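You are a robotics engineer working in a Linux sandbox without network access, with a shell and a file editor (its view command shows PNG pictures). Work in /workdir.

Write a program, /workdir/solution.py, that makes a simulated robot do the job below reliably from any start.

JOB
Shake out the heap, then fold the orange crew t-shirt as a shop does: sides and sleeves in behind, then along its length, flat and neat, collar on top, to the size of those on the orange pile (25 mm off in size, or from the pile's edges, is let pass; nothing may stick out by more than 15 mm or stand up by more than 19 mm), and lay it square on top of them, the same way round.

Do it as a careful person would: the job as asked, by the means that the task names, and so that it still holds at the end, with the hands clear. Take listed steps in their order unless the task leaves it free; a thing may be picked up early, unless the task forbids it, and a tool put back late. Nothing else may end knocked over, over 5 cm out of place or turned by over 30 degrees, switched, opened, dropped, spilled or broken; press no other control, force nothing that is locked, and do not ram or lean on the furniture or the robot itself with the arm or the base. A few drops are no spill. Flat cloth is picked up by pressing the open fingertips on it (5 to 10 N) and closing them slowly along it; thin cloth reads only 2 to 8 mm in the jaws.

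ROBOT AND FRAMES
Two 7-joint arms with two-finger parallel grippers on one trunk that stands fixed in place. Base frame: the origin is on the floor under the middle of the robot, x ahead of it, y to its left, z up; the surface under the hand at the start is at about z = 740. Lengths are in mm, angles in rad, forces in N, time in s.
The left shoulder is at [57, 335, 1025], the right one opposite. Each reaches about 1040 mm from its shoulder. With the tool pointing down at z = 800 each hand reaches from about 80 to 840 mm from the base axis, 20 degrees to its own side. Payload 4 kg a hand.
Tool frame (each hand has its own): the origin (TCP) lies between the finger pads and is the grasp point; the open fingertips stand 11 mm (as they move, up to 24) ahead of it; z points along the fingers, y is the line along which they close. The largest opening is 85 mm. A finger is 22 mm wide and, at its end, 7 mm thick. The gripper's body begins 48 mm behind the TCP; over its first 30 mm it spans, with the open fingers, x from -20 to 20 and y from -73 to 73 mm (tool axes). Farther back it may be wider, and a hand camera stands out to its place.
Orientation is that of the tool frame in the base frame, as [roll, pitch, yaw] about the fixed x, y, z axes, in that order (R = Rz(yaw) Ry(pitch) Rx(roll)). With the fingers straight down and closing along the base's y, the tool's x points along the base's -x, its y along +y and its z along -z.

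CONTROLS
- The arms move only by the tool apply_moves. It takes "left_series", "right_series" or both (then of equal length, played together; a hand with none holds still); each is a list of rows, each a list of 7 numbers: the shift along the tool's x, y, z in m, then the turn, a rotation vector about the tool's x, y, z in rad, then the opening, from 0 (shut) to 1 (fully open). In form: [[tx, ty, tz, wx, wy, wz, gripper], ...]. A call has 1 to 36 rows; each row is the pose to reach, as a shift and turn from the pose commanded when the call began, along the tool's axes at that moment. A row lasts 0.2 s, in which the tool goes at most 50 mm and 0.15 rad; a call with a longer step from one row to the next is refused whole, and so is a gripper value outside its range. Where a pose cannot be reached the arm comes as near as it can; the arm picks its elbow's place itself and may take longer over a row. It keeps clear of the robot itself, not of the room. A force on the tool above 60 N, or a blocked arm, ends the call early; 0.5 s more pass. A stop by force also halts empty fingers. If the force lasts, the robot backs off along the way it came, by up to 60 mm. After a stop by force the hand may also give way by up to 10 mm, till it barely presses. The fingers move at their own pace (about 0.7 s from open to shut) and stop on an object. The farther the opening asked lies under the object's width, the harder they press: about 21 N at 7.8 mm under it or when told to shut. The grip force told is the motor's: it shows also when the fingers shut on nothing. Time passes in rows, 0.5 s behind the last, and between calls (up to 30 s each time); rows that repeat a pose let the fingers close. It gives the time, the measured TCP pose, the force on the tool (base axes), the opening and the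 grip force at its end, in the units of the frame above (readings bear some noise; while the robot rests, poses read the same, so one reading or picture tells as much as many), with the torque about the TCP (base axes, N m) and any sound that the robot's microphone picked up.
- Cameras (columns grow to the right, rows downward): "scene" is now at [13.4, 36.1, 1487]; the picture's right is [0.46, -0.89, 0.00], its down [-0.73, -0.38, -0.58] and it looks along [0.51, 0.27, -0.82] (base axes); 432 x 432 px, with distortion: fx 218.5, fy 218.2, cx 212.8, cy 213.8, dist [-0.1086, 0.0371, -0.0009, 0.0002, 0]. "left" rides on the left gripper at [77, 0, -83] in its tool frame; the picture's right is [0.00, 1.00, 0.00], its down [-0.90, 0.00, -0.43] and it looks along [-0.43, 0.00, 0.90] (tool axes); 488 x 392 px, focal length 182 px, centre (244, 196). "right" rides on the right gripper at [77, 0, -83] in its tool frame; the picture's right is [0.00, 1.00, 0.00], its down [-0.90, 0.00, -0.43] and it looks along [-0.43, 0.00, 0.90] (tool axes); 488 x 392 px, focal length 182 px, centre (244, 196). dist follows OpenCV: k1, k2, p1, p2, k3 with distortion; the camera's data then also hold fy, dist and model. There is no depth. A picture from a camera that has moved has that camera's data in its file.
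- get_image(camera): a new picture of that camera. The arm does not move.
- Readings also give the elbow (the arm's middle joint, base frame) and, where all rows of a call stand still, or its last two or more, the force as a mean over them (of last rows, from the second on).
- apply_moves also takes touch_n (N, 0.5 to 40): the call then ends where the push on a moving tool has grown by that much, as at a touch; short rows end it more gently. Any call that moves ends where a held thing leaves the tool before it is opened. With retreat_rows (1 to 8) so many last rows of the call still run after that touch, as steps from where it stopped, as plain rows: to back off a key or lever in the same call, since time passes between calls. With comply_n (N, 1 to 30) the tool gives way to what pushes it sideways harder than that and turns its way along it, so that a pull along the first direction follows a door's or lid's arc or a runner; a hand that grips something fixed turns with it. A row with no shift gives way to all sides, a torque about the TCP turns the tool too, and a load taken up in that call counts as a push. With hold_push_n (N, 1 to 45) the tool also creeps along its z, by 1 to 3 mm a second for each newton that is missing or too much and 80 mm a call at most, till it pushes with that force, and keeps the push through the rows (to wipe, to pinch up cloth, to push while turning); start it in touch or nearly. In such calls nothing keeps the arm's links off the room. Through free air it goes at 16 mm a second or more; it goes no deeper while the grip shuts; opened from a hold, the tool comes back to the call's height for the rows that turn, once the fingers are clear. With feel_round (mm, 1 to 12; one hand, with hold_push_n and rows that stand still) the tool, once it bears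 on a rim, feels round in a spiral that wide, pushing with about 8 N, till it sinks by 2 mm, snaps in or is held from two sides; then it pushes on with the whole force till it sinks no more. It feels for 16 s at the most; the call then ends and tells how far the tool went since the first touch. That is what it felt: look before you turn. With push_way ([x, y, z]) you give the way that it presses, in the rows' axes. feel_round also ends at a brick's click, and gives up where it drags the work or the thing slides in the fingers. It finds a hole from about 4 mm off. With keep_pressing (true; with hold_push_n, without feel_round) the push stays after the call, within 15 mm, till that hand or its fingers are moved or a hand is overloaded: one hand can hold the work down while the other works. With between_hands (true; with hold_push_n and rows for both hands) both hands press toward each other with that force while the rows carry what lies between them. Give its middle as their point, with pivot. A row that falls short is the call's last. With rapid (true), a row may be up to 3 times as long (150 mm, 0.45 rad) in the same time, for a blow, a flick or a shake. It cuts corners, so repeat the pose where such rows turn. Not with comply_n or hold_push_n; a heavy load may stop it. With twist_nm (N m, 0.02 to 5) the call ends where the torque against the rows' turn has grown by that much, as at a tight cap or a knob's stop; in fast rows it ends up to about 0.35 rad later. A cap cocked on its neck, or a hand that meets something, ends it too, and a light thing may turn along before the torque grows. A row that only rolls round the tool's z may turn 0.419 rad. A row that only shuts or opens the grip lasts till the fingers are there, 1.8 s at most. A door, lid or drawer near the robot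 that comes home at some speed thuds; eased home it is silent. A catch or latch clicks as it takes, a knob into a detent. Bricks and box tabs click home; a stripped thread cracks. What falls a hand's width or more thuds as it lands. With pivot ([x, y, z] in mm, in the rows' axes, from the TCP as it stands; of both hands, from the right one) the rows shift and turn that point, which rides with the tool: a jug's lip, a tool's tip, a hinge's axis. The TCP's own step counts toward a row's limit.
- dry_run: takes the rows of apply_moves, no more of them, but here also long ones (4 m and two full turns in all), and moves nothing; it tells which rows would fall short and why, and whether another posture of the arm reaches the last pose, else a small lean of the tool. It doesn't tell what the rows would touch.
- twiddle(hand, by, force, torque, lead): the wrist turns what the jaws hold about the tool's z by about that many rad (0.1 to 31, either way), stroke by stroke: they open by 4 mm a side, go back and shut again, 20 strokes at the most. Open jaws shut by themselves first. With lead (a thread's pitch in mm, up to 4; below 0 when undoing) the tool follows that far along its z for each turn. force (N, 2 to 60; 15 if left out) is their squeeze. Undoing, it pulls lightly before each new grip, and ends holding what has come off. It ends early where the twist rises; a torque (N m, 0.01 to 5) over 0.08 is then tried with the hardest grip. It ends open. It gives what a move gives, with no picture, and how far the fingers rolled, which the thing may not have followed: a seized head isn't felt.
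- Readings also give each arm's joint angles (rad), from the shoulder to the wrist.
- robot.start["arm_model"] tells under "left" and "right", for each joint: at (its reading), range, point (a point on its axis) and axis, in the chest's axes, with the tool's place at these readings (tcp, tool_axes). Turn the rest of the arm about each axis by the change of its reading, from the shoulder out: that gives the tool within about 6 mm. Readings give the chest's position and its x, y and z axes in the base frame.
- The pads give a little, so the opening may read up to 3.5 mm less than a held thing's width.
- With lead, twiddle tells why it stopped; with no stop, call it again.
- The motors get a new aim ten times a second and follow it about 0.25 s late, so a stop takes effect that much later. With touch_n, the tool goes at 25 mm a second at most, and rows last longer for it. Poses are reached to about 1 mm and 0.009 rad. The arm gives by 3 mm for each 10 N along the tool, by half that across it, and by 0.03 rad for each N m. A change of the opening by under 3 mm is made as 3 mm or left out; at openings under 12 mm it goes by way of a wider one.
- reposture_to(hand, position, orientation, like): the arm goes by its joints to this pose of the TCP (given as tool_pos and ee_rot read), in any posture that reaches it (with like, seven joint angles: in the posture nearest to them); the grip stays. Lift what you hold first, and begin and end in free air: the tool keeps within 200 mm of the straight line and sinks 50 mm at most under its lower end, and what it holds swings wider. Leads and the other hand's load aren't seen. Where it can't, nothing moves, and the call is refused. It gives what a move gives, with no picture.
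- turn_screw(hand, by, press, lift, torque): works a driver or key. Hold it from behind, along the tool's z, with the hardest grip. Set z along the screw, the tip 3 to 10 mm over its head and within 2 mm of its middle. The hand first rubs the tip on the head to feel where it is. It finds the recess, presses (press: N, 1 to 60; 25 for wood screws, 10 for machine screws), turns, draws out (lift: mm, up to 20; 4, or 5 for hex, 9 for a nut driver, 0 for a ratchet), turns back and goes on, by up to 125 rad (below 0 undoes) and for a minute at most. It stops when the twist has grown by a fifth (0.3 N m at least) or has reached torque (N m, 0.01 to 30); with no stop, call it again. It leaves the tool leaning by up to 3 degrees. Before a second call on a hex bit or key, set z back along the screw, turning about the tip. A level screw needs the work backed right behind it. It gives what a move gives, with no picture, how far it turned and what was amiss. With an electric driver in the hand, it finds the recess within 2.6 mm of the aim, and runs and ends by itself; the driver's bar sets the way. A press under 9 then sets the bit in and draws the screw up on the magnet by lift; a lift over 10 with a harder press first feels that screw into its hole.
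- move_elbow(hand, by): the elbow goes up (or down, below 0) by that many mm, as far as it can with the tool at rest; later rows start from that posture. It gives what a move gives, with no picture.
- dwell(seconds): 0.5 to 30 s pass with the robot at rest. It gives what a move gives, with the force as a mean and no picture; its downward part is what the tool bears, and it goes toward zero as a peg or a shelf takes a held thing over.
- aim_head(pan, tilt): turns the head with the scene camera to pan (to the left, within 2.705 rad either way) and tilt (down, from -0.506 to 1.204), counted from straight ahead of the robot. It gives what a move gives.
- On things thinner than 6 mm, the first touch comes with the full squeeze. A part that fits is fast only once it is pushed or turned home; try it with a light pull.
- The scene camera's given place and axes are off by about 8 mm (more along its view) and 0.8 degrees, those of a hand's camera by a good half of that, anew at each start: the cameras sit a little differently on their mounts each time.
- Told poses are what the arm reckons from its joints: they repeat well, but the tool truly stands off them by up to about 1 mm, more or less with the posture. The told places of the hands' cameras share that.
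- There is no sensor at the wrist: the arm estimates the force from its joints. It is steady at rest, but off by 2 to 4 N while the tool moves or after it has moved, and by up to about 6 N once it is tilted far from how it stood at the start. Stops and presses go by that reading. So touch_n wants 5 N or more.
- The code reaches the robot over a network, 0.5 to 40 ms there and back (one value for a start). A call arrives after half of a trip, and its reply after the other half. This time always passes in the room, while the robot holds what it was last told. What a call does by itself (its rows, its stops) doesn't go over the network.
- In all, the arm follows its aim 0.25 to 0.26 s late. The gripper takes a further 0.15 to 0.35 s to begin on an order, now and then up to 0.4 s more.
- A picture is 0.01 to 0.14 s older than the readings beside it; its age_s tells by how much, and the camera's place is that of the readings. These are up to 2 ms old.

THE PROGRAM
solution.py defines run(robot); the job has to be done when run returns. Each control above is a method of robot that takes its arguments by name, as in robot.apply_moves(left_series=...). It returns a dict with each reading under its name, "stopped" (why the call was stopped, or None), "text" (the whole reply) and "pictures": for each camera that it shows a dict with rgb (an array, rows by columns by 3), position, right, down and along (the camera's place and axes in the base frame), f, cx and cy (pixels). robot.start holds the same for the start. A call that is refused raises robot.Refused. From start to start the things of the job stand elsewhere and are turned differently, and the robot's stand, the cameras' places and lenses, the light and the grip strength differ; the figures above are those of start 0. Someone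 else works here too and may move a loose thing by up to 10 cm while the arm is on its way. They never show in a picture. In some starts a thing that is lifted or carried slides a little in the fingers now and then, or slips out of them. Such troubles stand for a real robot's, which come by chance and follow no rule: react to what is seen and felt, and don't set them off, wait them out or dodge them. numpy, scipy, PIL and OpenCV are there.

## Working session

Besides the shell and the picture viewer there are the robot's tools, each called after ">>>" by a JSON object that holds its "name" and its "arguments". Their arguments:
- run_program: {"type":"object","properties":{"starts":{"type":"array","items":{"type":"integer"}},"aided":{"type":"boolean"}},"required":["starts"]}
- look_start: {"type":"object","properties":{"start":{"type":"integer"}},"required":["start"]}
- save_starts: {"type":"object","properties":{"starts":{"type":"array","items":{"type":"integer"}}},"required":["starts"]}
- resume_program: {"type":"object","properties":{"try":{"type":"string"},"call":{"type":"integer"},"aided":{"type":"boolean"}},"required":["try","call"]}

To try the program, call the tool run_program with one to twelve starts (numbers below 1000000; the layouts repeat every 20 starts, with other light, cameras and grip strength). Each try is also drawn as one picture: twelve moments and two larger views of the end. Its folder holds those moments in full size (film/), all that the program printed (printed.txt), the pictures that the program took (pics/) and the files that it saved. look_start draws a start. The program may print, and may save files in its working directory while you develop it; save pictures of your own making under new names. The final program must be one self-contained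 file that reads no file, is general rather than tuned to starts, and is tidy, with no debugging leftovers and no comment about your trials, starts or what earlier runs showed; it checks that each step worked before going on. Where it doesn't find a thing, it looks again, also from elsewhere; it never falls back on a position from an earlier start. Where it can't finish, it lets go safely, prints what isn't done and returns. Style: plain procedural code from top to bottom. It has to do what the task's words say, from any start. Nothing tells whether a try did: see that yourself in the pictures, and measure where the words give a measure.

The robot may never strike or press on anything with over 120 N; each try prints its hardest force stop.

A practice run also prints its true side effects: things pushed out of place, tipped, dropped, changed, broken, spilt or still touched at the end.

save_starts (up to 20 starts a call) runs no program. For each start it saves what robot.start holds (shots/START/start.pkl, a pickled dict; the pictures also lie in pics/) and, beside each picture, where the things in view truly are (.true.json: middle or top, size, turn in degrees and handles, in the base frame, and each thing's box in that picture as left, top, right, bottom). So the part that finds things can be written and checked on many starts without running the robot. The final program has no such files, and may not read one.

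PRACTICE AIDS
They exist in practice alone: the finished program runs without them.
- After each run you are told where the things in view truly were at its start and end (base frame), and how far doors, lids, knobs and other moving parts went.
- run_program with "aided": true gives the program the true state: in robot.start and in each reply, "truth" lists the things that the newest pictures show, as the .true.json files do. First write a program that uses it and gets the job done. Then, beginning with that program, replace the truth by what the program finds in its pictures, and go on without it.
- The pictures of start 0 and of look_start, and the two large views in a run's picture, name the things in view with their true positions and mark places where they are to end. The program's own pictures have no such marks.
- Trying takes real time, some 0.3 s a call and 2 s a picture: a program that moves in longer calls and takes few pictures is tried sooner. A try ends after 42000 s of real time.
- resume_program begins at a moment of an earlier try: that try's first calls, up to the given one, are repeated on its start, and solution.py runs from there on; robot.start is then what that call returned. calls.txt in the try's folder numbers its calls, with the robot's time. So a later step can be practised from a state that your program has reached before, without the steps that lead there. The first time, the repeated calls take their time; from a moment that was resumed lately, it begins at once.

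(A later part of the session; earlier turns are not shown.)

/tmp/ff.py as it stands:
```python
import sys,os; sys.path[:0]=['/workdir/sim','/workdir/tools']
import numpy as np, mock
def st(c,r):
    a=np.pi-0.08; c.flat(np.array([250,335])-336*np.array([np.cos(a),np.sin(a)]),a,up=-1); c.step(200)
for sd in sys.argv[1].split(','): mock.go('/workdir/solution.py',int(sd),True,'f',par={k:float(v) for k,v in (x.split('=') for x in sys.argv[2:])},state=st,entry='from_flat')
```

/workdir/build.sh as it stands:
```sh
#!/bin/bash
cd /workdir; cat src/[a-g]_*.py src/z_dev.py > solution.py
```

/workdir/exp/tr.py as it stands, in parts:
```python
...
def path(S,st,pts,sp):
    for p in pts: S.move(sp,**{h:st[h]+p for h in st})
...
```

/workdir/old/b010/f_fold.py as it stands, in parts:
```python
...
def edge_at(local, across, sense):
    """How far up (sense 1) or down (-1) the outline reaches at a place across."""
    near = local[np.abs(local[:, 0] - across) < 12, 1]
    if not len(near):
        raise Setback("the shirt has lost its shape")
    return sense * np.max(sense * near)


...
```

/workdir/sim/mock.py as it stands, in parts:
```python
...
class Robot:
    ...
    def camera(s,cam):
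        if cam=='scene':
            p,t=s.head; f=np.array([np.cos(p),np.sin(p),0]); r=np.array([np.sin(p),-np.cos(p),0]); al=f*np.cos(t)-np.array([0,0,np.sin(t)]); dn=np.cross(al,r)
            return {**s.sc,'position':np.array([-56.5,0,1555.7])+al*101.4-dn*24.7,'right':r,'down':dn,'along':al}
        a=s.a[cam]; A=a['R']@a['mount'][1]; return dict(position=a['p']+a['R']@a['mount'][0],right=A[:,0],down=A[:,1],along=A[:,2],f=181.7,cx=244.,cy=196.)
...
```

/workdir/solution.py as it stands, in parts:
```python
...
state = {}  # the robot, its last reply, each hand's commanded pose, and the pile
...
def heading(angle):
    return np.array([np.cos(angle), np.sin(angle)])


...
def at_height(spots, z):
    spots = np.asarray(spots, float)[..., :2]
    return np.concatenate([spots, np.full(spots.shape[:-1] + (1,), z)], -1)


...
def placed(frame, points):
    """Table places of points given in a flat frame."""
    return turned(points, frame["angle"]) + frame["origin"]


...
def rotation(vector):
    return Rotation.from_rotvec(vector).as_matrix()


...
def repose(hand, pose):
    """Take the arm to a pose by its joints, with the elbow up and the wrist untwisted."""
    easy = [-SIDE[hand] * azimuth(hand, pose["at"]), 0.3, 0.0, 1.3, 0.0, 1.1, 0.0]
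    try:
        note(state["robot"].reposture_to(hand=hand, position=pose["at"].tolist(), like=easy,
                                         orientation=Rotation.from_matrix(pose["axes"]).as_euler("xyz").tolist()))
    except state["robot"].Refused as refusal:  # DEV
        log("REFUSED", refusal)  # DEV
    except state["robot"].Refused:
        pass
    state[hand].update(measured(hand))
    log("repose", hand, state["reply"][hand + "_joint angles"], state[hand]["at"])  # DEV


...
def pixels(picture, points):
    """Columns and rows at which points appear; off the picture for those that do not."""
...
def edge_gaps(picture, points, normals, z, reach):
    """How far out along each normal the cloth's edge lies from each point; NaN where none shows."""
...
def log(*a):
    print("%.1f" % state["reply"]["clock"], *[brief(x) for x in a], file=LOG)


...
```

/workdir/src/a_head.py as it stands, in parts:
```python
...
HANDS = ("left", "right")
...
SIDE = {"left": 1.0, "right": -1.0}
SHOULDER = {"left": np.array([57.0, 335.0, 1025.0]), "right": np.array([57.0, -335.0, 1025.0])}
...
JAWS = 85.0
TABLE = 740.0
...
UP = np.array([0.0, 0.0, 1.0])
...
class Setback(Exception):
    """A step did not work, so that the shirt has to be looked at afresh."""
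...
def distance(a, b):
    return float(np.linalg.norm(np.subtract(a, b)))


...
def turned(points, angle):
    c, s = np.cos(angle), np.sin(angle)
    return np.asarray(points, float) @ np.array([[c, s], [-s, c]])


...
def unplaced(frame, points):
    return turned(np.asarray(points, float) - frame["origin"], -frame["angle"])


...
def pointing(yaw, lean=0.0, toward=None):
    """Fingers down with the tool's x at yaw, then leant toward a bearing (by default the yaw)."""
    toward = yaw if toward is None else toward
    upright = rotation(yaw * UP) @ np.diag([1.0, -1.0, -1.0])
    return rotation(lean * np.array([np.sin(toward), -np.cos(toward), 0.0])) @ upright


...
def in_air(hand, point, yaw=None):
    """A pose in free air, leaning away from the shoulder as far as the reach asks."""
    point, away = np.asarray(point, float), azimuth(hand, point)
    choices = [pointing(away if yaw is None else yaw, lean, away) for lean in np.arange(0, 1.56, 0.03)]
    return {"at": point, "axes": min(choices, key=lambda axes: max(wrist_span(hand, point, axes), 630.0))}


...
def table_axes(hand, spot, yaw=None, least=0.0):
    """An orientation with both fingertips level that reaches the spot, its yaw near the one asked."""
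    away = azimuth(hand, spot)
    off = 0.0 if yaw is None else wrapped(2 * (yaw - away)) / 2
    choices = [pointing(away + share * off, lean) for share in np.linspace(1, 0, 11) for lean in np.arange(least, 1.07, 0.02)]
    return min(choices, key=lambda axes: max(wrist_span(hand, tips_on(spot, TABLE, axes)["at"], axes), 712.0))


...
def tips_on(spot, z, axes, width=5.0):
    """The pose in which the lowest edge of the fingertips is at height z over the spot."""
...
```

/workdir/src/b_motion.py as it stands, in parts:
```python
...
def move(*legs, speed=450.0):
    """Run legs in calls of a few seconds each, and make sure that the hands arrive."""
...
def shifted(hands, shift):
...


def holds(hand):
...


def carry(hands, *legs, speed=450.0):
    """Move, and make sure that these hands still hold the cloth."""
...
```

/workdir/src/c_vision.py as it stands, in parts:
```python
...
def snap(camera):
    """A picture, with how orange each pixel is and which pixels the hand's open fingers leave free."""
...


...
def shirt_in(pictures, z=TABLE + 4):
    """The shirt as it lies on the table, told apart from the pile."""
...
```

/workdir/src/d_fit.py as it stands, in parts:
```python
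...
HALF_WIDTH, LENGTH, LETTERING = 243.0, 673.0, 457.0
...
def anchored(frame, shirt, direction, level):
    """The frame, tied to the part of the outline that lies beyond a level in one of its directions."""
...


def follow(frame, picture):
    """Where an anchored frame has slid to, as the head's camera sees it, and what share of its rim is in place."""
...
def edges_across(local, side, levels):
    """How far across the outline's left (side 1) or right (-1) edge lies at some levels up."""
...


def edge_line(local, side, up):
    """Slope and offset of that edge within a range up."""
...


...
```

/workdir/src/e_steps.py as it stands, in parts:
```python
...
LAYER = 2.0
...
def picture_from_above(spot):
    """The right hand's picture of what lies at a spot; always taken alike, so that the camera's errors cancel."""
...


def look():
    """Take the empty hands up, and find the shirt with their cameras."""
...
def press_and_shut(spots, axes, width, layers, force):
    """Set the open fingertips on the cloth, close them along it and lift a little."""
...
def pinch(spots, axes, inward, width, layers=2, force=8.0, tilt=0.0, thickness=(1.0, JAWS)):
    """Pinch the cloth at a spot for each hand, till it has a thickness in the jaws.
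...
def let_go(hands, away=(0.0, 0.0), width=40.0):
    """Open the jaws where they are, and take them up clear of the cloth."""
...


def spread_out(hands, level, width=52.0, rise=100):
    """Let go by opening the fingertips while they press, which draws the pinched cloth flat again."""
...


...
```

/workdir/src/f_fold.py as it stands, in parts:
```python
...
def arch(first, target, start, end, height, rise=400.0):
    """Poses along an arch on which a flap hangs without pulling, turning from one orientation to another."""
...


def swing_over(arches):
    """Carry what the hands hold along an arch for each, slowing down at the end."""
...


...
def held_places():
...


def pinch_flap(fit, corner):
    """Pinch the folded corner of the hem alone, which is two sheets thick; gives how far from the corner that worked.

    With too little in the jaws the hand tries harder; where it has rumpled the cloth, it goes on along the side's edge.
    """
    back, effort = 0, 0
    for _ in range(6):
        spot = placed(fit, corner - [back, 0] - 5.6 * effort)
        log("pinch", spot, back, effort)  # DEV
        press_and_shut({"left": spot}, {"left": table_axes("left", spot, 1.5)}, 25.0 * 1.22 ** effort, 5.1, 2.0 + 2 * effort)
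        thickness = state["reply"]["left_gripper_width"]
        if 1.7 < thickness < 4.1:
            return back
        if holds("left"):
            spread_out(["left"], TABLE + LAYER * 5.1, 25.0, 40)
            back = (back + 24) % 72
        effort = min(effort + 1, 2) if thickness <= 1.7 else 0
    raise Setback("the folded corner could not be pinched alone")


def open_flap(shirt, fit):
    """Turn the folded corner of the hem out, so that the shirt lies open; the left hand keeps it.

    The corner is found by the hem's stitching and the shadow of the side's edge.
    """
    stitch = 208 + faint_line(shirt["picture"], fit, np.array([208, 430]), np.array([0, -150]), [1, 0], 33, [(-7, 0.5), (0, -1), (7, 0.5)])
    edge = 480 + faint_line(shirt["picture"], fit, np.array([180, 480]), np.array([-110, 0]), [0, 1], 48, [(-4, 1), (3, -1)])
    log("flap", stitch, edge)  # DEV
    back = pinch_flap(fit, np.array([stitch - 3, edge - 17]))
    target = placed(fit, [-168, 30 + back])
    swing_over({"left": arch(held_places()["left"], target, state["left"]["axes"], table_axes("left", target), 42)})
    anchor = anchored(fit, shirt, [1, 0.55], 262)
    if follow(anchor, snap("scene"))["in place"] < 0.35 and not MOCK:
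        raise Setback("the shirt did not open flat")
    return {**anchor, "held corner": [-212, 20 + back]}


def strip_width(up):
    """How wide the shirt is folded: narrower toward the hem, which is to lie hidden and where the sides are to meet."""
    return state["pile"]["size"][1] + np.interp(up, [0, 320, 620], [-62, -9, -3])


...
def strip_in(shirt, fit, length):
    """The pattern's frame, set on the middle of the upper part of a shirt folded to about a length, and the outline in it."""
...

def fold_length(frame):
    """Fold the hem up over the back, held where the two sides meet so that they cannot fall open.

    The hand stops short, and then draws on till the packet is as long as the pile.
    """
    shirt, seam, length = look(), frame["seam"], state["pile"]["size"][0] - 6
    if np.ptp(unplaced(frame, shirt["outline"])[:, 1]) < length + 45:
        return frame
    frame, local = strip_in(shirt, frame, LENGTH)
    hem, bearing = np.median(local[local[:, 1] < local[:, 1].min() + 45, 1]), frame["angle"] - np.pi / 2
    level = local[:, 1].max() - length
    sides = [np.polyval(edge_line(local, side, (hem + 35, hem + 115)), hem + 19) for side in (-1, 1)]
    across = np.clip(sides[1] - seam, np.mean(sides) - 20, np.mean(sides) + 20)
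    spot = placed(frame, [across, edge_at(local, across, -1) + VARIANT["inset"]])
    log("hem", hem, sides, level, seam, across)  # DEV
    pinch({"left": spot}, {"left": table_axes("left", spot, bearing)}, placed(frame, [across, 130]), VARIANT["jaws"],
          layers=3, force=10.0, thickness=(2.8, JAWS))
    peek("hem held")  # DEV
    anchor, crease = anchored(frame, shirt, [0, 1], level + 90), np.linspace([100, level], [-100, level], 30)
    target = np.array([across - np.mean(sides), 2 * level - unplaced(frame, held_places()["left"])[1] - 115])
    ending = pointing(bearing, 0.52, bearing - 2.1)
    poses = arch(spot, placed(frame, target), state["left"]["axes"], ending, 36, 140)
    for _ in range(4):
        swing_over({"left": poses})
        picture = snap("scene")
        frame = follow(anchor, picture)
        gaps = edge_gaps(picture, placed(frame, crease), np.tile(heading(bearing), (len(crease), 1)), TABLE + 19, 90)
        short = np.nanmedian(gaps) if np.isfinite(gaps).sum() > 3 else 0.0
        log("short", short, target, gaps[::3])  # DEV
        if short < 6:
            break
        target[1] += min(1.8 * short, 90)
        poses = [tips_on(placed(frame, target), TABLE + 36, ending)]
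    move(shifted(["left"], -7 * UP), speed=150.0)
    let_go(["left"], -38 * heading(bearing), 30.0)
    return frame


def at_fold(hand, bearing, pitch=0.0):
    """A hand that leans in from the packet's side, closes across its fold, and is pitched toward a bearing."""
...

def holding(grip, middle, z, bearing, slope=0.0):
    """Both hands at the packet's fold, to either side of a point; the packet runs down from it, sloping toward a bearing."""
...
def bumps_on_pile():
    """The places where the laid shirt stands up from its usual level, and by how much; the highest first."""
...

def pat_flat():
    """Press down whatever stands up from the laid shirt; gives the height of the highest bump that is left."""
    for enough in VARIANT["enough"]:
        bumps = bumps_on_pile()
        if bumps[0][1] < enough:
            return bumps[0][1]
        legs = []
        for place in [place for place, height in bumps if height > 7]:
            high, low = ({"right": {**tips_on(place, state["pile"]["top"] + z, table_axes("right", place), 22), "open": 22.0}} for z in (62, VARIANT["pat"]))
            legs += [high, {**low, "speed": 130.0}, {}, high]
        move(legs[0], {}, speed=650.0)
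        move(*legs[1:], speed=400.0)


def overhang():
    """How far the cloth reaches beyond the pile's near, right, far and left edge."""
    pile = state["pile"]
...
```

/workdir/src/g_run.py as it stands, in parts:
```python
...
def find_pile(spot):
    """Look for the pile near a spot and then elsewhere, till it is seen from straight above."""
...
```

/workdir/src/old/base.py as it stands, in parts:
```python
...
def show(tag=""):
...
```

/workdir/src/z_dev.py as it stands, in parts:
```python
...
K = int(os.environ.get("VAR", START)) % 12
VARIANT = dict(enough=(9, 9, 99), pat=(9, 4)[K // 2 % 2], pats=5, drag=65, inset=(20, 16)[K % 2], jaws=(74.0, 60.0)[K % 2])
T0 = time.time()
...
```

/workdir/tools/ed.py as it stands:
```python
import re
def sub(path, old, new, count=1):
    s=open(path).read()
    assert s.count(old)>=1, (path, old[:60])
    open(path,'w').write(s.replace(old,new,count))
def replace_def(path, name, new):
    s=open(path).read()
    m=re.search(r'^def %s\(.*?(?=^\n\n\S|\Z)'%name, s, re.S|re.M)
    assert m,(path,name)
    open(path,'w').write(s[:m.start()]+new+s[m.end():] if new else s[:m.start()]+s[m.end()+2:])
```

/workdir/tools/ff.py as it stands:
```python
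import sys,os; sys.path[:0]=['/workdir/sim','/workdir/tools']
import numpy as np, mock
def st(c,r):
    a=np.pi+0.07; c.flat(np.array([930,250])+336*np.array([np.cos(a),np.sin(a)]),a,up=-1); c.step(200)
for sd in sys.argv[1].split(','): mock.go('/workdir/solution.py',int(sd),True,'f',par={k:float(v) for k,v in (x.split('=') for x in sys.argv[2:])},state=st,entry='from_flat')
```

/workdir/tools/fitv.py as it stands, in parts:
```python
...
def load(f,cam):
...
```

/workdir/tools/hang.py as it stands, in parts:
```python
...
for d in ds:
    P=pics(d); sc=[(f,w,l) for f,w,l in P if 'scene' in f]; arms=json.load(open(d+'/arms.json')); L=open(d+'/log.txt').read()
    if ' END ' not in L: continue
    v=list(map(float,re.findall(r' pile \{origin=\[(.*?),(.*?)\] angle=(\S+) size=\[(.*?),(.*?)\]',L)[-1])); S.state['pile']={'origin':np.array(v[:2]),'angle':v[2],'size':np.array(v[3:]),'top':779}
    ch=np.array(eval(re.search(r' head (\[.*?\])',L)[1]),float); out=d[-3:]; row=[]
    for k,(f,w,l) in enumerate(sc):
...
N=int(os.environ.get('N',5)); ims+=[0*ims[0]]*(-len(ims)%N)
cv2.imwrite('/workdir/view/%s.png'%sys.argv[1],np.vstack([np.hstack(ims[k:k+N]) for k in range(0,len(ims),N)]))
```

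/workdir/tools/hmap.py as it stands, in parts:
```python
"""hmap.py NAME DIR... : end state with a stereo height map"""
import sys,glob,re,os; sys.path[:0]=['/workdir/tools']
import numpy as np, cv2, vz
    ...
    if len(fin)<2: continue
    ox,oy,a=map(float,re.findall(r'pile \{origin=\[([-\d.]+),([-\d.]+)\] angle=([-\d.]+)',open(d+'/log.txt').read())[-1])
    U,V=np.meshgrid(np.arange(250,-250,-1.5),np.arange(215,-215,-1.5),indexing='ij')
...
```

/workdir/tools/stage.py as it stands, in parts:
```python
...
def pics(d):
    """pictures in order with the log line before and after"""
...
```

```bash
cd /workdir && cat tools/hmap.py tools/stage.py | head -90; cat > tools/pileedge.py <<'EOF'
"""pileedge.py NAME WHO DIRS: the pile's side edges as the head camera sees them"""
import sys,re,glob,json,os,cv2,numpy as np
ds=[os.path.abspath(d) for d in sys.argv[3:]]; os.chdir('/tmp/w1'); sys.path[:0]=['/workdir','/workdir/tools']
import solution as S, fitv
from stage import pics
ims=[]
for d in ds:
    P=pics(d); sc=[(f,w,l) for f,w,l in P if 'scene' in f]; arms=json.load(open(d+'/arms.json')); L=open(d+'/log.txt').read()
    if ' drag ' not in L: continue
    v=list(map(float,re.findall(r' pile \{origin=\[(.*?),(.*?)\] angle=(\S+) size=\[(.*?),(.*?)\]',L)[-1])); pile=S.state['pile']={'origin':np.array(v[:2]),'angle':v[2],'size':np.array(v[3:]),'top':779}
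    ch=np.array(eval(re.search(r' head (\[.*?\])',L)[1]),float); out=d[-3:]
    ks=[k for k,(f,w,l) in enumerate(sc) if re.match('lift_onto_pile|lay_on',w)]
    k=ks[int(sys.argv[2])]; f=sc[k][0]
    p=fitv.load(f,'scene'); p['position']=p['position']+8*ch[:3]
    for a in ('right','down','along'): p[a]=S.rotation(0.012*ch[3:])@p[a]
    S.state['reply']=arms[k]
    im=cv2.resize(np.ascontiguousarray(p['rgb'][...,::-1]),None,fx=2,fy=2,interpolation=cv2.INTER_CUBIC)
    for side in (1,-1):
        rim=S.placed(pile,np.linspace([20,side*v[4]/2],[130,side*v[4]/2],12))
        g=S.edge_gaps(p,rim,np.tile(side*S.heading(pile['angle']+np.pi/2),(12,1)),779,60)
        out+=' | '+' '.join('%3.0f'%x for x in g)
        for u,w in zip(*S.pixels(p,S.at_height(rim,779))): cv2.circle(im,(int(2*u+.5),int(2*w+.5)),1,(255,255,0),-1)
    print(out); im=im[250:750,464:]; cv2.putText(im,d[-3:],(3,14),0,.5,(255,255,255)); ims.append(im)
N=int(os.environ.get('N',4)); ims+=[0*ims[0]]*(-len(ims)%N)
cv2.imwrite('/workdir/view/%s.png'%sys.argv[1],np.vstack([np.hstack(ims[k:k+N]) for k in range(0,len(ims),N)]))
EOF
python3 tools/pileedge.py pe 0 runs/018_start???
```

```text
"""hmap.py NAME DIR... : end state with a stereo height map"""
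import sys,glob,re,os; sys.path[:0]=['/workdir/tools']
import numpy as np, cv2, vz
from stage import pics
def sweep(ps,X,Y,zs,sig=5):
    cs=[]
    for z in zs:
        g=[]
        for p in ps:
            uv=np.nan_to_num(vz.project(p,np.stack([X,Y,np.full_like(X,z)],-1)),nan=-9).astype(np.float32)
            a=cv2.remap(p['g'],uv[...,0],uv[...,1],cv2.INTER_CUBIC); g.append(a)
        B=lambda a: cv2.GaussianBlur(a,(0,0),sig)
        cs.append(B(g[0]*g[1])/np.sqrt(B(g[0]**2)*B(g[1]**2)+1e-9))
    cs=np.array(cs); k=np.clip(cs.argmax(0),1,len(zs)-2)
    c0,c1,c2=(np.take_along_axis(cs,(k+o)[None],0)[0] for o in (-1,0,1))
    return zs[k]+(zs[1]-zs[0])*np.clip(0.5*(c0-c2)/np.minimum(c0-2*c1+c2,-1e-6),-1,1),c1
def prep(f):
    p=vz.load(f); g=np.log(p['rgb'].astype(np.float32).sum(-1)+30); g=cv2.GaussianBlur(g,(0,0),0.6)-cv2.GaussianBlur(g,(0,0),2.0)
    p['g']=g/np.sqrt(cv2.GaussianBlur(g*g,(0,0),2.5)+2e-5); return p
def colour(h,lo,hi): return cv2.applyColorMap(np.clip((h-lo)/(hi-lo)*255,0,255).astype(np.uint8),cv2.COLORMAP_TURBO)[...,::-1].copy()
if __name__=='__main__':
  rows=[]
  for d in sys.argv[2:]:
    if not os.path.exists(d+'/film.png'): continue
    P=pics(d); fin=[f for f,w,l in P if 'bumps_on' in w and f.endswith('right.png')]
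    if 'bumps_on' in ''.join(w for f,w,l in P): fin=fin[:2] if os.environ.get('FIRST') else fin[-2:]
    if len(fin)<2: continue
    ox,oy,a=map(float,re.findall(r'pile \{origin=\[([-\d.]+),([-\d.]+)\] angle=([-\d.]+)',open(d+'/log.txt').read())[-1])
    U,V=np.meshgrid(np.arange(250,-250,-1.5),np.arange(215,-215,-1.5),indexing='ij')
    X=ox+np.cos(a)*U-np.sin(a)*V; Y=oy+np.sin(a)*U+np.cos(a)*V
    ps=[prep(f) for f in fin[:2]]
    h,c=sweep(ps,X,Y,np.arange(716,850,3.0),6)
    uv=np.nan_to_num(vz.project(ps[0],np.stack([X,Y,cv2.medianBlur(h.astype(np.float32),5)],-1)),nan=-9).astype(np.float32)
    im=cv2.remap(ps[0]['rgb'],uv[...,0],uv[...,1],cv2.INTER_CUBIC); o=(im[...,0].astype(int)-im[...,2])>40
    inner=cv2.erode(o.astype(np.uint8),np.ones((13,13),np.uint8))>0
    tab=np.median(h[(~cv2.dilate(o.astype(np.uint8),np.ones((21,21),np.uint8)).astype(bool))&(c>0.5)]) if np.any(c>0.5) else 0
    print(d,'table %.0f'%tab,'top pct 5/50/95/99.5',np.round(np.percentile(h[inner],[5,50,95,99.5])),'corr %.2f'%np.median(c[inner]))
    hc=colour(h,np.median(h[inner])-25,np.median(h[inner])+25); hc[c<0.3]=0
    for q in (im,hc): cv2.rectangle(q,(int(72/1.5),int(64/1.5)),(int(358/1.5),int(436/1.5)),(0,255,255),1)
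    cv2.putText(im,d[-3:],(5,14),0,.5,(255,255,255)); rows.append(np.vstack([im,hc]))
  vz.save(np.hstack(rows),sys.argv[1])
"""stage.py NAME COLS N x0 x1 y0 y1 res DIR... : ortho crop of the N-th left picture after the first diagonal look"""
import sys,glob,re,os; sys.path[:0]=['/workdir/tools']
import numpy as np, cv2, vz
def pics(d):
    """pictures in order with the log line before and after"""
    L=open(d+'/log.txt').read().split('\n'); fs=sorted(glob.glob(d+'/pics/*.png'))[3:]; out=[]; k=0
    for i,l in enumerate(L):
        if re.match(r'[\d.]+   pic ',l) and k<len(fs):
            who=[x for x in L[:i] if '   . ' in x][-1].split()[2]
            out.append((fs[k],who,l)); k+=1
    return out
if __name__=='__main__':
    n,c,who,cam,idx=sys.argv[1],int(sys.argv[2]),sys.argv[3],sys.argv[4],int(sys.argv[5]); x0,x1,y0,y1,res,z=map(float,sys.argv[6:12]); ims=[]
    for d in sys.argv[12:]:
        if not os.path.exists(d+'/film.png'): continue
        f=[f for f,w,l in pics(d) if re.search(who,w) and f.endswith(cam+'.png')]
        if not -len(f)<=idx<len(f): continue
        f=f[idx]; im=vz.ortho(vz.load(f),z,x0,x1,y0,y1,res,True).copy()
        cv2.putText(im,f.split('start')[-1].replace('/pics',''),(30,26),0,.5,(255,255,255)); ims.append(im)
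    while len(ims)%c: ims.append(ims[0]*0)
    vz.save(np.vstack([np.hstack(ims[i:i+c]) for i in range(0,len(ims),c)]),n)
212 |   3   3   3   3   3   2   2   2   1  -0  -4 -40 |  -0  -0  -0  -0  -1  -1  -1  -1  -2  -2  -4 -13
213 |  21  20  20  19  19  20  19  19  18  17  15  10 |  -4  -3  -3  -3  -3  -3  -3  -4  -4  -4  -5  -7
214 |  14  14  13  13  13  13  13  12  12  12  11  11 |  -4  -4  -4  -4  -3  -3  -3  -3  -3  -3  -3  -4
215 |  -1  -1  -1  -1  -1  -1  -1  -1  -1  -1  -1  -2 |  10  11  12  12  12  12  12  11  12  11  11  11
216 |   9   9   8   8   8   8   8   8   7   7   7   6 |  -6  -5  -5  -5  -6  -6  -6  -6  -6  -6  -6  -6
217 |  11  10  10  10  10  10  10   9   9   9   8   5 |   7   7   7   7   7   7   7   7   7   7   6   5
218 |   6   6   6   5   5   5   5   5   5   5   5   4 |  16  17  18  18  18  17  17  17  18  17  17  18
225 |  15  15  15  14  14  14  14  13  13  13  12  10 |  -1  -1  -0  -1  -1  -1  -1  -0  -1  -1  -1  -2
226 |  -3  -2  -2  -3  -3  -3  -3  -3  -3  -3  -4  -4 |   7   8   8   8   8   8   8   8   8   8   9   8
227 |  22  21  21  21  22  21  21  21  21  21  20  18 |  -1   0   0   0  -0  -0  -0  -1  -0  -0  -0  -1
```

View /workdir/view/pe.png

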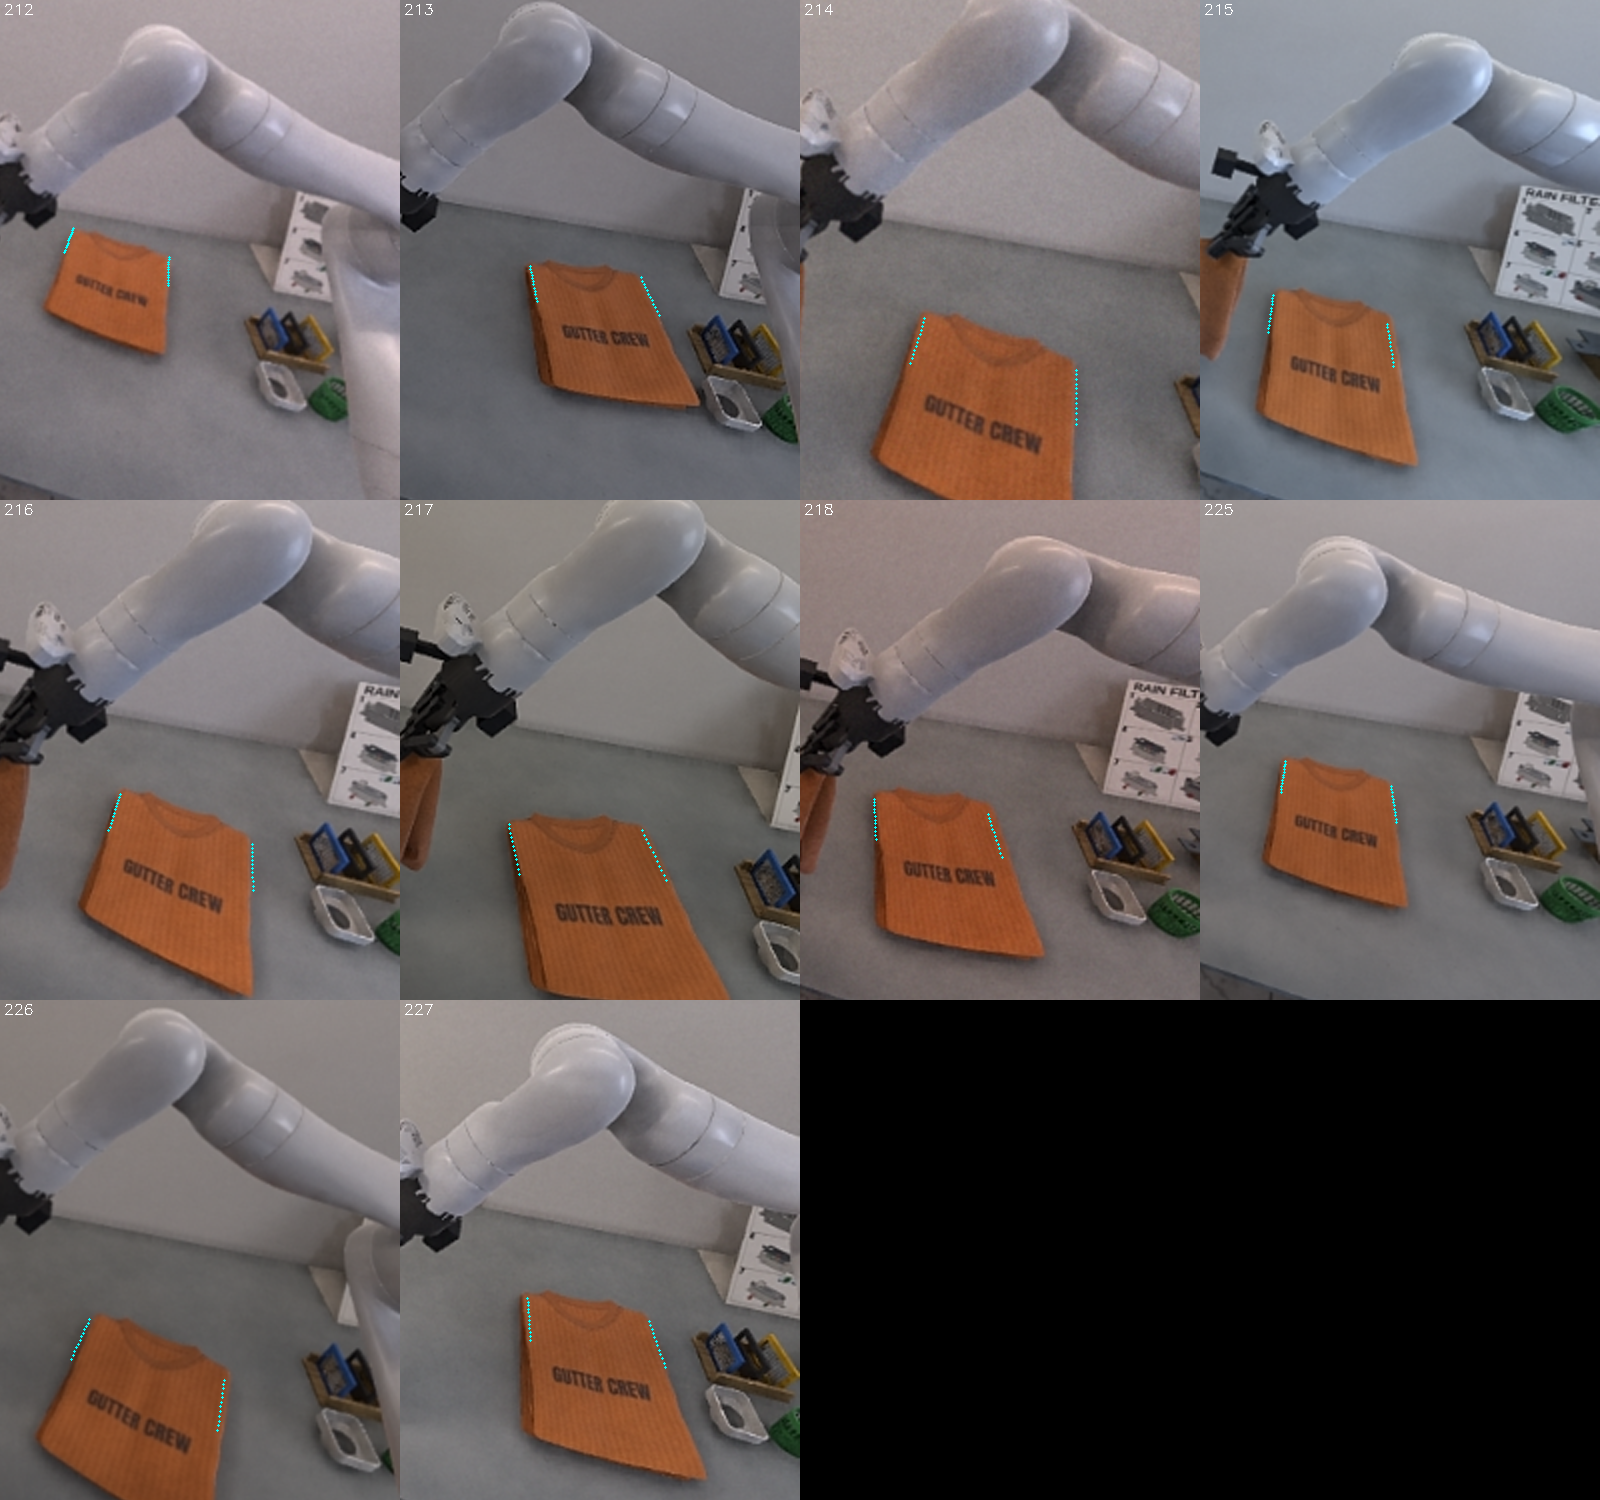

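```bash
cd /workdir && python3 tools/stage.py st 5 'look<fold_length' left 0 200 1000 60 480 1.5 750 runs/018_start21[2-8] runs/018_start22[567]; grep -E " hem " runs/018_start???/log.txt | grep -v held
```

```text
runs/018_start212/log.txt:93.7 hem 3.74 [-84,122] 337 109 13
runs/018_start213/log.txt:97.5 hem 13 [-105,107] 331 106 1.08
runs/018_start214/log.txt:95.3 hem -5.81 [-101,105] 338 94 10
runs/018_start215/log.txt:95.1 hem -5.01 [-89,112] 339 114 -1.58
runs/018_start216/log.txt:93.5 hem 3.15 [-96,120] 329 107 14
runs/018_start217/log.txt:105.5 hem -7.24 [-87,97] 331 100 -2.87
runs/018_start218/log.txt:101.6 hem 0.39 [-89,97] 329 100 -2.48
runs/018_start225/log.txt:89.7 hem 1.07 [-94,114] 337 107 6.58
runs/018_start226/log.txt:97.0 hem -5.38 [-110,104] 336 105 -0.80
runs/018_start227/log.txt:96.5 hem 4.64 [-96,114] 343 110 3.37
```

View /workdir/view/st.png

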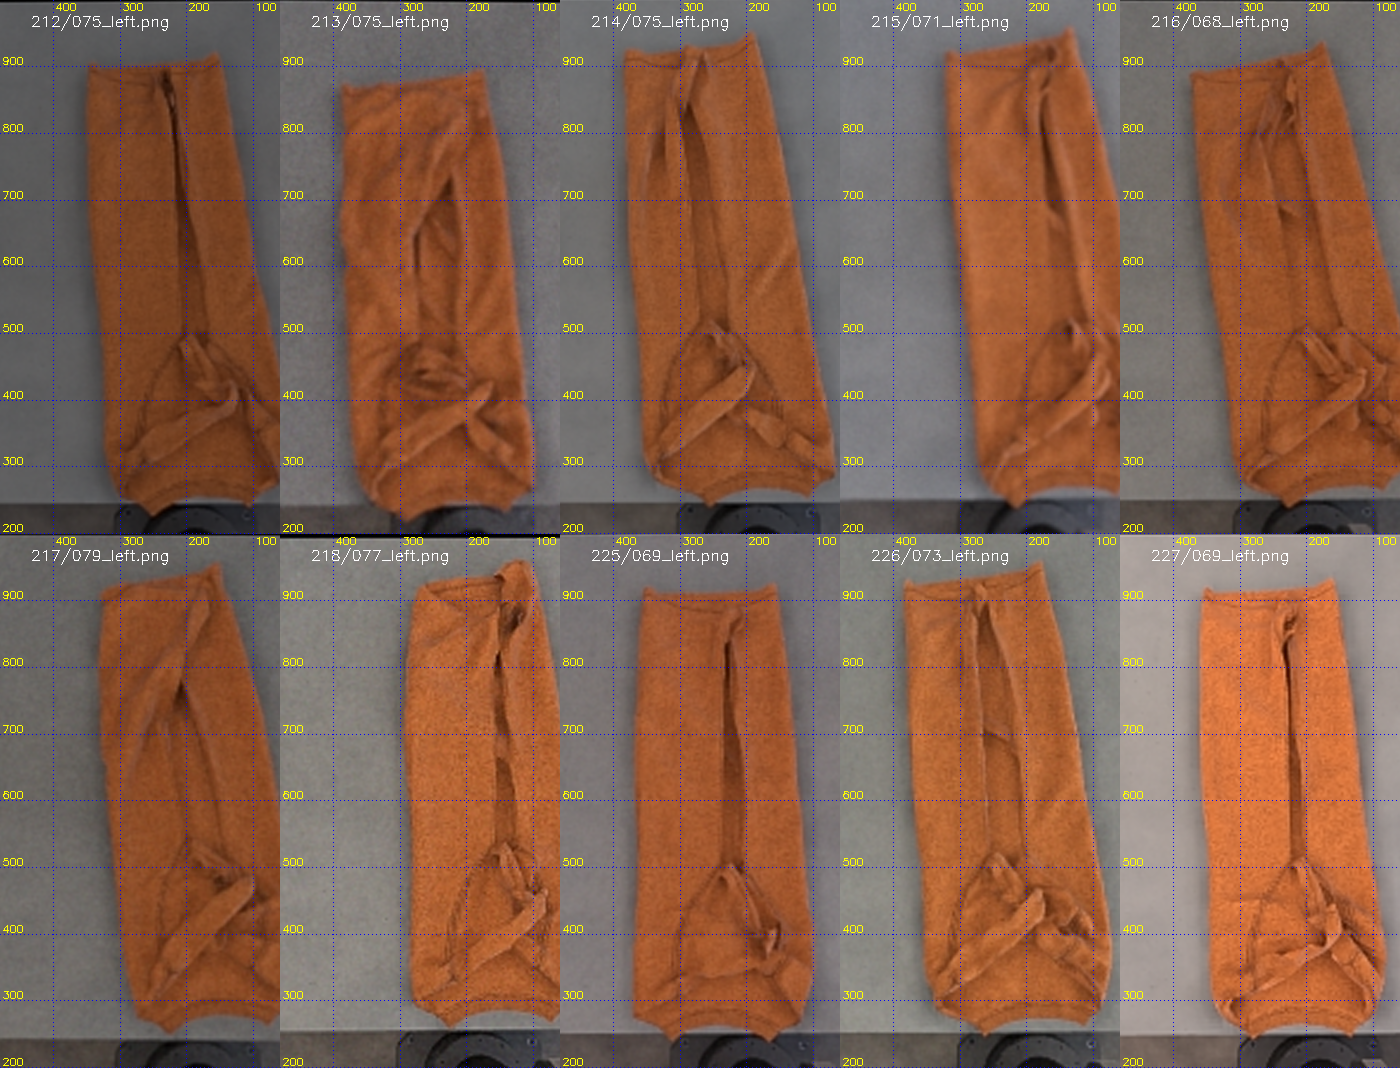

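```bash
cd /workdir && cat > /tmp/e1.py <<'EOF'
import sys; sys.path[:0]=['tools']
from ed import *
F='src/f_fold.py'
sub(F,"[-62, -9, -3]","[-52, 3, 4]")
replace_def(F,'pinch_flap','''def pinch_flap(fit, corner, sleeve):
    """Pinch the folded corner of the hem alone; gives how far from the corner that worked.

    With too little in the jaws the hand tries harder. Where the sleeve's edge follows a short pull,
    the cloth beneath is caught too, so the hand lays it back and goes on along the side's edge.
    """
    def sleeve_gaps():
        return edge_gaps(snap("scene"), placed(fit, sleeve["rim"]), turned(sleeve["normals"], fit["angle"]), TABLE + 5, 44)

    back, effort, pull = 0, 0, at_height(turned([-22, -26], fit["angle"]), 20)
    for _ in range(6):
        spot, before = placed(fit, corner - [back, 0] - 5.6 * effort), np.nan_to_num(sleeve_gaps())
        log("pinch", spot, back, effort)  # DEV
        press_and_shut({"left": spot}, {"left": table_axes("left", spot, 1.5)}, 25.0 * 1.22 ** effort, 5.1, 2.0 + 2 * effort)
        enough = state["reply"]["left_gripper_width"] > 1.7
        if enough:
            move(shifted(["left"], pull), {})
            drawn = before - sleeve_gaps()
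            log("drawn", state["reply"]["left_gripper_width"], before[::2], drawn[::2])  # DEV
            if holds("left") and np.sum(drawn > 8) <= np.sum(drawn < 8):
                return back
            move(shifted(["left"], -pull))
        if holds("left"):
            spread_out(["left"], TABLE + LAYER * 5.1, 25.0, 40)
            back = (back + 24) % 72
        effort = 0 if enough else min(effort + 1, 2)
    raise Setback("the folded corner could not be pinched alone")
''')
sub(F,"back = pinch_flap(fit, np.array([stitch - 3, edge - 17]))","back = pinch_flap(fit, np.array([stitch - 3, edge - 17]), anchored(fit, shirt, [1, 1.2], 925))")
replace_def(F,'fold_length','''def fold_length(frame):
    """Fold the hem up over the back, held where the two sides meet so that they cannot fall open.

    The hem is lifted and laid again till the packet is as long as the pile.
    """
    shirt, seam, length = look(), frame["seam"], state["pile"]["size"][0] - 6
    if np.ptp(unplaced(frame, shirt["outline"])[:, 1]) < length + 45:
        return frame
    frame, local = strip_in(shirt, frame, LENGTH)
    hem, bearing = np.median(local[local[:, 1] < local[:, 1].min() + 45, 1]), frame["angle"] - np.pi / 2
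    level = local[:, 1].max() - length
    sides = [np.polyval(edge_line(local, side, (hem + 35, hem + 115)), hem + 19) for side in (-1, 1)]
    across = np.clip(sides[1] - seam, np.mean(sides) - 20, np.mean(sides) + 20)
    spot = placed(frame, [across, edge_at(local, across, -1) + 20])
    log("hem", hem, sides, level, seam, across)  # DEV
    pinch({"left": spot}, {"left": table_axes("left", spot, bearing)}, placed(frame, [across, 130]), 74.0,
          layers=3, force=10.0, thickness=(2.8, JAWS))
    anchor, crease = anchored(frame, shirt, [0, 1], level + 90), np.linspace([100, level], [-100, level], 30)
    slack = np.clip(25 + 11 * state["reply"]["left_gripper_width"], 60, 110)
    target = np.array([across - np.mean(sides), 2 * level - unplaced(frame, held_places()["left"])[1] - slack])
    start, way_back, first = state["left"]["axes"], [], 0
    for _ in range(4):
        poses = arch(spot, placed(frame, target), start, pointing(bearing, 0.52, bearing - 2.1), 36, 140)
        swing_over({"left": way_back + poses[first:]})
        picture = snap("scene")
        frame = follow(anchor, picture)
        gaps = edge_gaps(picture, placed(frame, crease), np.tile(heading(bearing), (len(crease), 1)), TABLE + 19, 90)
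        short = np.nanmedian(gaps) if np.isfinite(gaps).sum() > 3 else 0.0
        log("short", short, target, slack, gaps[::3])  # DEV
        if -10 < short < 11:
            break
        target[1] += np.clip(1.8 * short, -70, 90)
        first = 3 if short < 0 else 5
        way_back = poses[-2:first - 2:-1]
    move(shifted(["left"], -7 * UP), speed=150.0)
    let_go(["left"], -38 * heading(bearing), 30.0)
    return frame
''')
replace_def(F,'lift_onto_pile','''def pile_sides():
    """How far the cloth shows beyond the left and the right side of the pile's far half, to the head's camera."""
    pile, picture = state["pile"], snap("scene")
    rims = [np.linspace([30, side * pile["size"][1] / 2], [110, side * pile["size"][1] / 2], 11) for side in (1, -1)]
    gaps = [edge_gaps(picture, placed(pile, rim), turned(np.sign(rim) * [0, 1], pile["angle"]), pile["top"], 70) for rim in rims]
    log("pile sides", gaps)  # DEV
    return np.array([np.nanmedian(side) if np.isfinite(side).sum() > 3 else np.nan for side in gaps])


def drift_on_pile(bare, width):
    """How far to the left of the pile's middle the far half of a packet of some width lies, going by the sides that show.

    The camera looks from the left, so the pile hides a little overhang there, and the packet's height feigns some on the right.
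    """
    pile = state["pile"]
    beyond, half = pile_sides() - bare, pile["size"][1] / 2
    aside = unplaced(pile, state["head"].get("position", state["reply"]["chest position"])[:2])[1]
    overhangs = beyond + [0.067 * max(aside - half, 0), -0.022 * (aside + half)]
    weights = np.nan_to_num(np.clip(beyond / 4, 0.05, 1))
    log("drift", beyond, overhangs, width, aside)  # DEV
    return weights @ np.nan_to_num((overhangs + half - width / 2) * [1, -1]) / max(weights.sum(), 0.1)


def lay_on_pile(grip, length, width):
    """Lay the hanging packet on the pile, collar first, and draw it into place; where it lies askew, lift it and lay it again."""
    pile, bare = state["pile"], pile_sides()
    far, near = length / 2 + 18, -length / 2 + 28
    drag = np.clip(1035 - distance(placed(pile, [far, grip["half"]]), SHOULDER["left"][:2]), 0, 65)
    log("drag", drag)  # DEV
    course = [(far + drag, length + 25, 0.0), (far + drag, length - 10, 0.0), (far + drag - 40, length - 40, 0.1),
              (far + 0.8 * drag - 120, length - 115, 0.4), (near + 0.5 * drag + 120, 135, 0.9), (near + 0.3 * drag + 40, 60, 1.3), (near, 22, 1.5)]
    way_back = []
    for enough in (10, 13, 16):
        legs = [holding(grip, placed(pile, [along, 0]), pile["top"] + height, pile["angle"], slope) for along, height, slope in course]
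        carry(HANDS, *way_back, legs[0], {"rows": 2}, speed=250.0)
        carry(HANDS, *legs[1:], {}, speed=250.0)
        drift = drift_on_pile(bare, width)
        log("askew", drift, grip)  # DEV
        if abs(drift) < enough:
            break
        grip["stagger"] += np.clip(drift, -40, 40) * grip["half"] / 230
        way_back = legs[-2:1:-1]
    let_go(HANDS, -48 * heading(pile["angle"]), 30.0)
    move({"left": in_air("left", (450, 250, 1100))}, speed=650.0)


def lift_onto_pile(frame):
    """Lift the packet by its fold, and lay it on the pile with its front up and its collar away."""
    find_pile(state["pile"]["origin"])
    packet, pile = shirt_in([picture_from_above(placed(frame, [0, 490]))], TABLE + 16), state["pile"]
    frame, local = strip_in(packet, frame, pile["size"][0])
    sides, shoulders = ([edges_across(local, side, local[:, 1].min() + np.array(levels)).mean() for side in (-1, 1)]
                        for levels in ([30, 40], [200, 240, 280]))
    across = {hand: np.mean(sides) + SIDE[hand] * (pile["size"][1] / 2 - VARIANT["hold"]) for hand in HANDS}
    crease = {hand: edge_at(local, across[hand], -1) for hand in HANDS}
    length, half = local[:, 1].max() - (crease["left"] + crease["right"]) / 2, (across["left"] - across["right"]) / 2
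    log("packet", sides, shoulders, crease, length)  # DEV
    spots = {hand: placed(frame, [across[hand], crease[hand] + 18]) for hand in HANDS}
    start, bearing = (spots["left"] + spots["right"]) / 2, frame["angle"] - np.pi / 2
    pinch(spots, {hand: at_fold(hand, bearing) for hand in HANDS}, packet["middle"], 64.0, layers=3, tilt=0.16, thickness=(5.0, JAWS))
    drift = np.mean(shoulders) - np.mean(sides) + 7
    grip = {"half": half, "stagger": (crease["left"] - crease["right"]) / 2 + drift * half / 230}
    way = -(length - 15) * heading(bearing)
    rising = [holding(grip, start + 0.7 * (1 - np.cos(phase)) * way, TABLE + 25 + (length - 15) * np.sin(phase), bearing, phase - 1.57)
              for phase in (0.4, 0.8, 1.2, 1.57)]
    carry(HANDS, *rising, holding(grip, start + 0.5 * way, pile["top"] + length + 25, bearing), speed=350.0)
    lay_on_pile(grip, length, shoulders[1] - shoulders[0])
''')
replace_def(F,'pat_flat','''def pat_flat():
    """Press down with one open finger whatever stands up from the laid shirt; gives the height of the highest bump that is left."""
    pile = state["pile"]
    for enough in VARIANT["enough"]:
        bumps = bumps_on_pile()
        if bumps[0][1] < enough:
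            return bumps[0][1]
        legs = []
        for place in [place for place, height in bumps if height > 7]:
            axes = table_axes("right", place)
            between = place + 36 * axes[:2, 1] * np.sign(axes[:2, 1] @ (pile["origin"] - place))
            high, low = ({"right": {**tips_on(between, pile["top"] + z, axes, 65), "open": 65.0}} for z in (62, VARIANT["pat"]))
            legs += [high, {**low, "speed": 130.0}, {}, high]
        move(legs[0], {}, speed=650.0)
        move(*legs[1:], speed=400.0)
''')
sub('src/z_dev.py','VARIANT = dict(enough=(9, 9, 99), pat=(9, 4)[K // 2 % 2], pats=5, drag=65, inset=(20, 16)[K % 2], jaws=(74.0, 60.0)[K % 2])','VARIANT = dict(enough=(9, 9, 99), pat=6, pats=5, hold=(72, 50)[K % 2])')
EOF
python3 /tmp/e1.py && ./build.sh && python3 - <<'EOF'
import pickle,glob
f=sorted(glob.glob('/workdir/shots/*/start.pkl'))[0]; d=pickle.load(open(f,'rb')); print({k:(v if k not in('pictures','text','arm_model') else '..') for k,v in d.items()})
EOF
grep -n "chest" sim/mock.py | head
```

```text
{'stopped': None, 'text': '..', 'clock': 0.0, 'left_tool_pos': [313.6, 484.4, 1043.7], 'left_ee_rot': [-3.141, 0.0, -3.141], 'left_wrist_force': [0.0, 0.0, 0.0], 'left_wrist_torque': [0.0, 0.0, 0.0], 'left_gripper_width': 85.1, 'left_grasp_force': 0.0, 'left_joint angles': [-0.497, -0.01, 0.054, 1.88, 0.0, 1.272, -2.588], 'left_elbow': [53.7, 333.3, 1446.1], 'right_tool_pos': [375.9, 32.1, 1052.6], 'right_ee_rot': [-3.142, 0.002, 3.138], 'right_wrist_force': [0.0, 0.0, 0.0], 'right_wrist_torque': [0.0, 0.0, 0.0], 'right_gripper_width': 85.1, 'right_grasp_force': 0.1, 'right_joint angles': [0.897, 0.414, 0.072, 1.311, -0.028, 1.417, 2.311], 'right_elbow': [169.9, -201.0, 1410.1], 'chest position': [-0.2, 0.0, 1024.8], 'chest axes': [[1.0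, 0.0, 0.0], [0.0, 1.0, 0.0], [0.0, 0.0, 1.0]], 'head pan, tilt': [0.478, 0.958], 'pictures': '..', 'arm_model': '..'}
```

```bash
cd /workdir && cat > /tmp/e2.py <<'EOF'
import sys; sys.path[:0]=['tools']
from ed import *
F='src/f_fold.py'
sub(F,'def pile_sides():','def pile_sides(picture):')
sub(F,'''    pile, picture = state["pile"], snap("scene")
    rims''','''    pile = state["pile"]
    rims''')
sub(F,'''    pile = state["pile"]
    beyond, half = pile_sides() - bare, pile["size"][1] / 2
    aside = unplaced(pile, state["head"].get("position", state["reply"]["chest position"])[:2])[1]
''','''    pile, picture = state["pile"], snap("scene")
    beyond, half = pile_sides(picture) - bare, pile["size"][1] / 2
    aside = unplaced(pile, picture["position"][:2])[1]
''')
sub(F,'pile, bare = state["pile"], pile_sides()','pile, bare = state["pile"], pile_sides(snap("scene"))')
EOF
python3 /tmp/e2.py && ./build.sh && (TL=40 timeout 560 python3 sim/mock.py solution.py 1 > /tmp/m1.txt 2>&1 &) ; VAR=1 timeout 560 python3 tools/ff.py 2 > /tmp/f2.txt 2>&1; tail -5 /tmp/f2.txt; grep -vE "^\S+   (\.|pic)" local/f_2/log.txt | cut -c1-250 | tail -30
```

```text
31.5 strip [[-144,-144,-148,-147,-145,-140,-137],[91,103,118,130,139,143,140]] -5.14 666
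31.5 hem 7.26 [-143,90] 320 137 -46
31.5 pinch {left=[911,216]} 74 0
38.2 pinch {left=[903,215]} 74 1
43.9 pinch {left=[895,215]} 74 2
50.3 follow [-0.28,5.05,0.66] 55 96 98
50.3 short -9 [-20,536] 60 [nan,nan,nan,nan,nan,-1.27,-4.70,-7.66,-13,-19]
54.1 pile {origin=[647,-304] angle=0.26 size=[352,273] top=779}
55.6 strip [[-133,-138,-141,-139,-141,-140,-142],[120,127,134,142,149,153,153]] 302 665
55.6 packet [-117,119] [-141,148] {left=302 right=331} 348
55.6 pinch {left=[607,330] right=[595,155]} 64 0
62.5 pinch {left=[600,326] right=[588,158]} 64 1
68.5 pile sides [[17,17,18,17,17,17,18,18,18,18,18],[-8,-7.87,-9,-9,-9,-9,-9,-9,-9,-7.93,-9]]
68.5 drag 65
76.9 pile sides [[nan,nan,nan,68,55,36,20,18,18,18,18],[-0.92,-3.07,-4.40,-9,-9,-9,-9,-9,-9,-7.98,-9]]
76.9 drift [1.20,0.02] [24,-13] 288 477
76.9 askew 17 {half=86 stagger=-11}
85.3 pile sides [[58,57,53,47,42,34,27,22,18,17,17],[-8,-7.74,-9,-9,-9,-9,-8,-9,-8,-7.82,-9]]
85.3 drift [17,0.01] [39,-13] 288 477
85.3 askew 31 {half=86 stagger=-4.48}
93.7 pile sides [[17,17,17,17,17,17,17,17,18,18,18],[-8,-7.87,-9,-9,-9,-9,-8,-9,-9,-8,-9]]
93.7 drift [-0.14,0.05] [23,-13] 288 477
93.7 askew 18 {half=86 stagger=7.30}
99.8 heights [769,769,798,844]
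99.8 bumps [[-141,-86,75],[-122,35,74],[-72,111,71],[147,17,52],[-85,-25,45]]
111.6 heights [769,769,791,830]
111.6 bumps [[-144,22,61],[-66,71,50],[-93,38,46],[-105,-2.50,37],[-63,8.00,36]]
121.9 heights [769,769,781,844]
121.9 bumps [[-75,-112,75],[136,35,58],[-136,-112,56],[-12,-54,42],[148,112,25]]
122.8 END 75 [205,41,-5.80,197]
```

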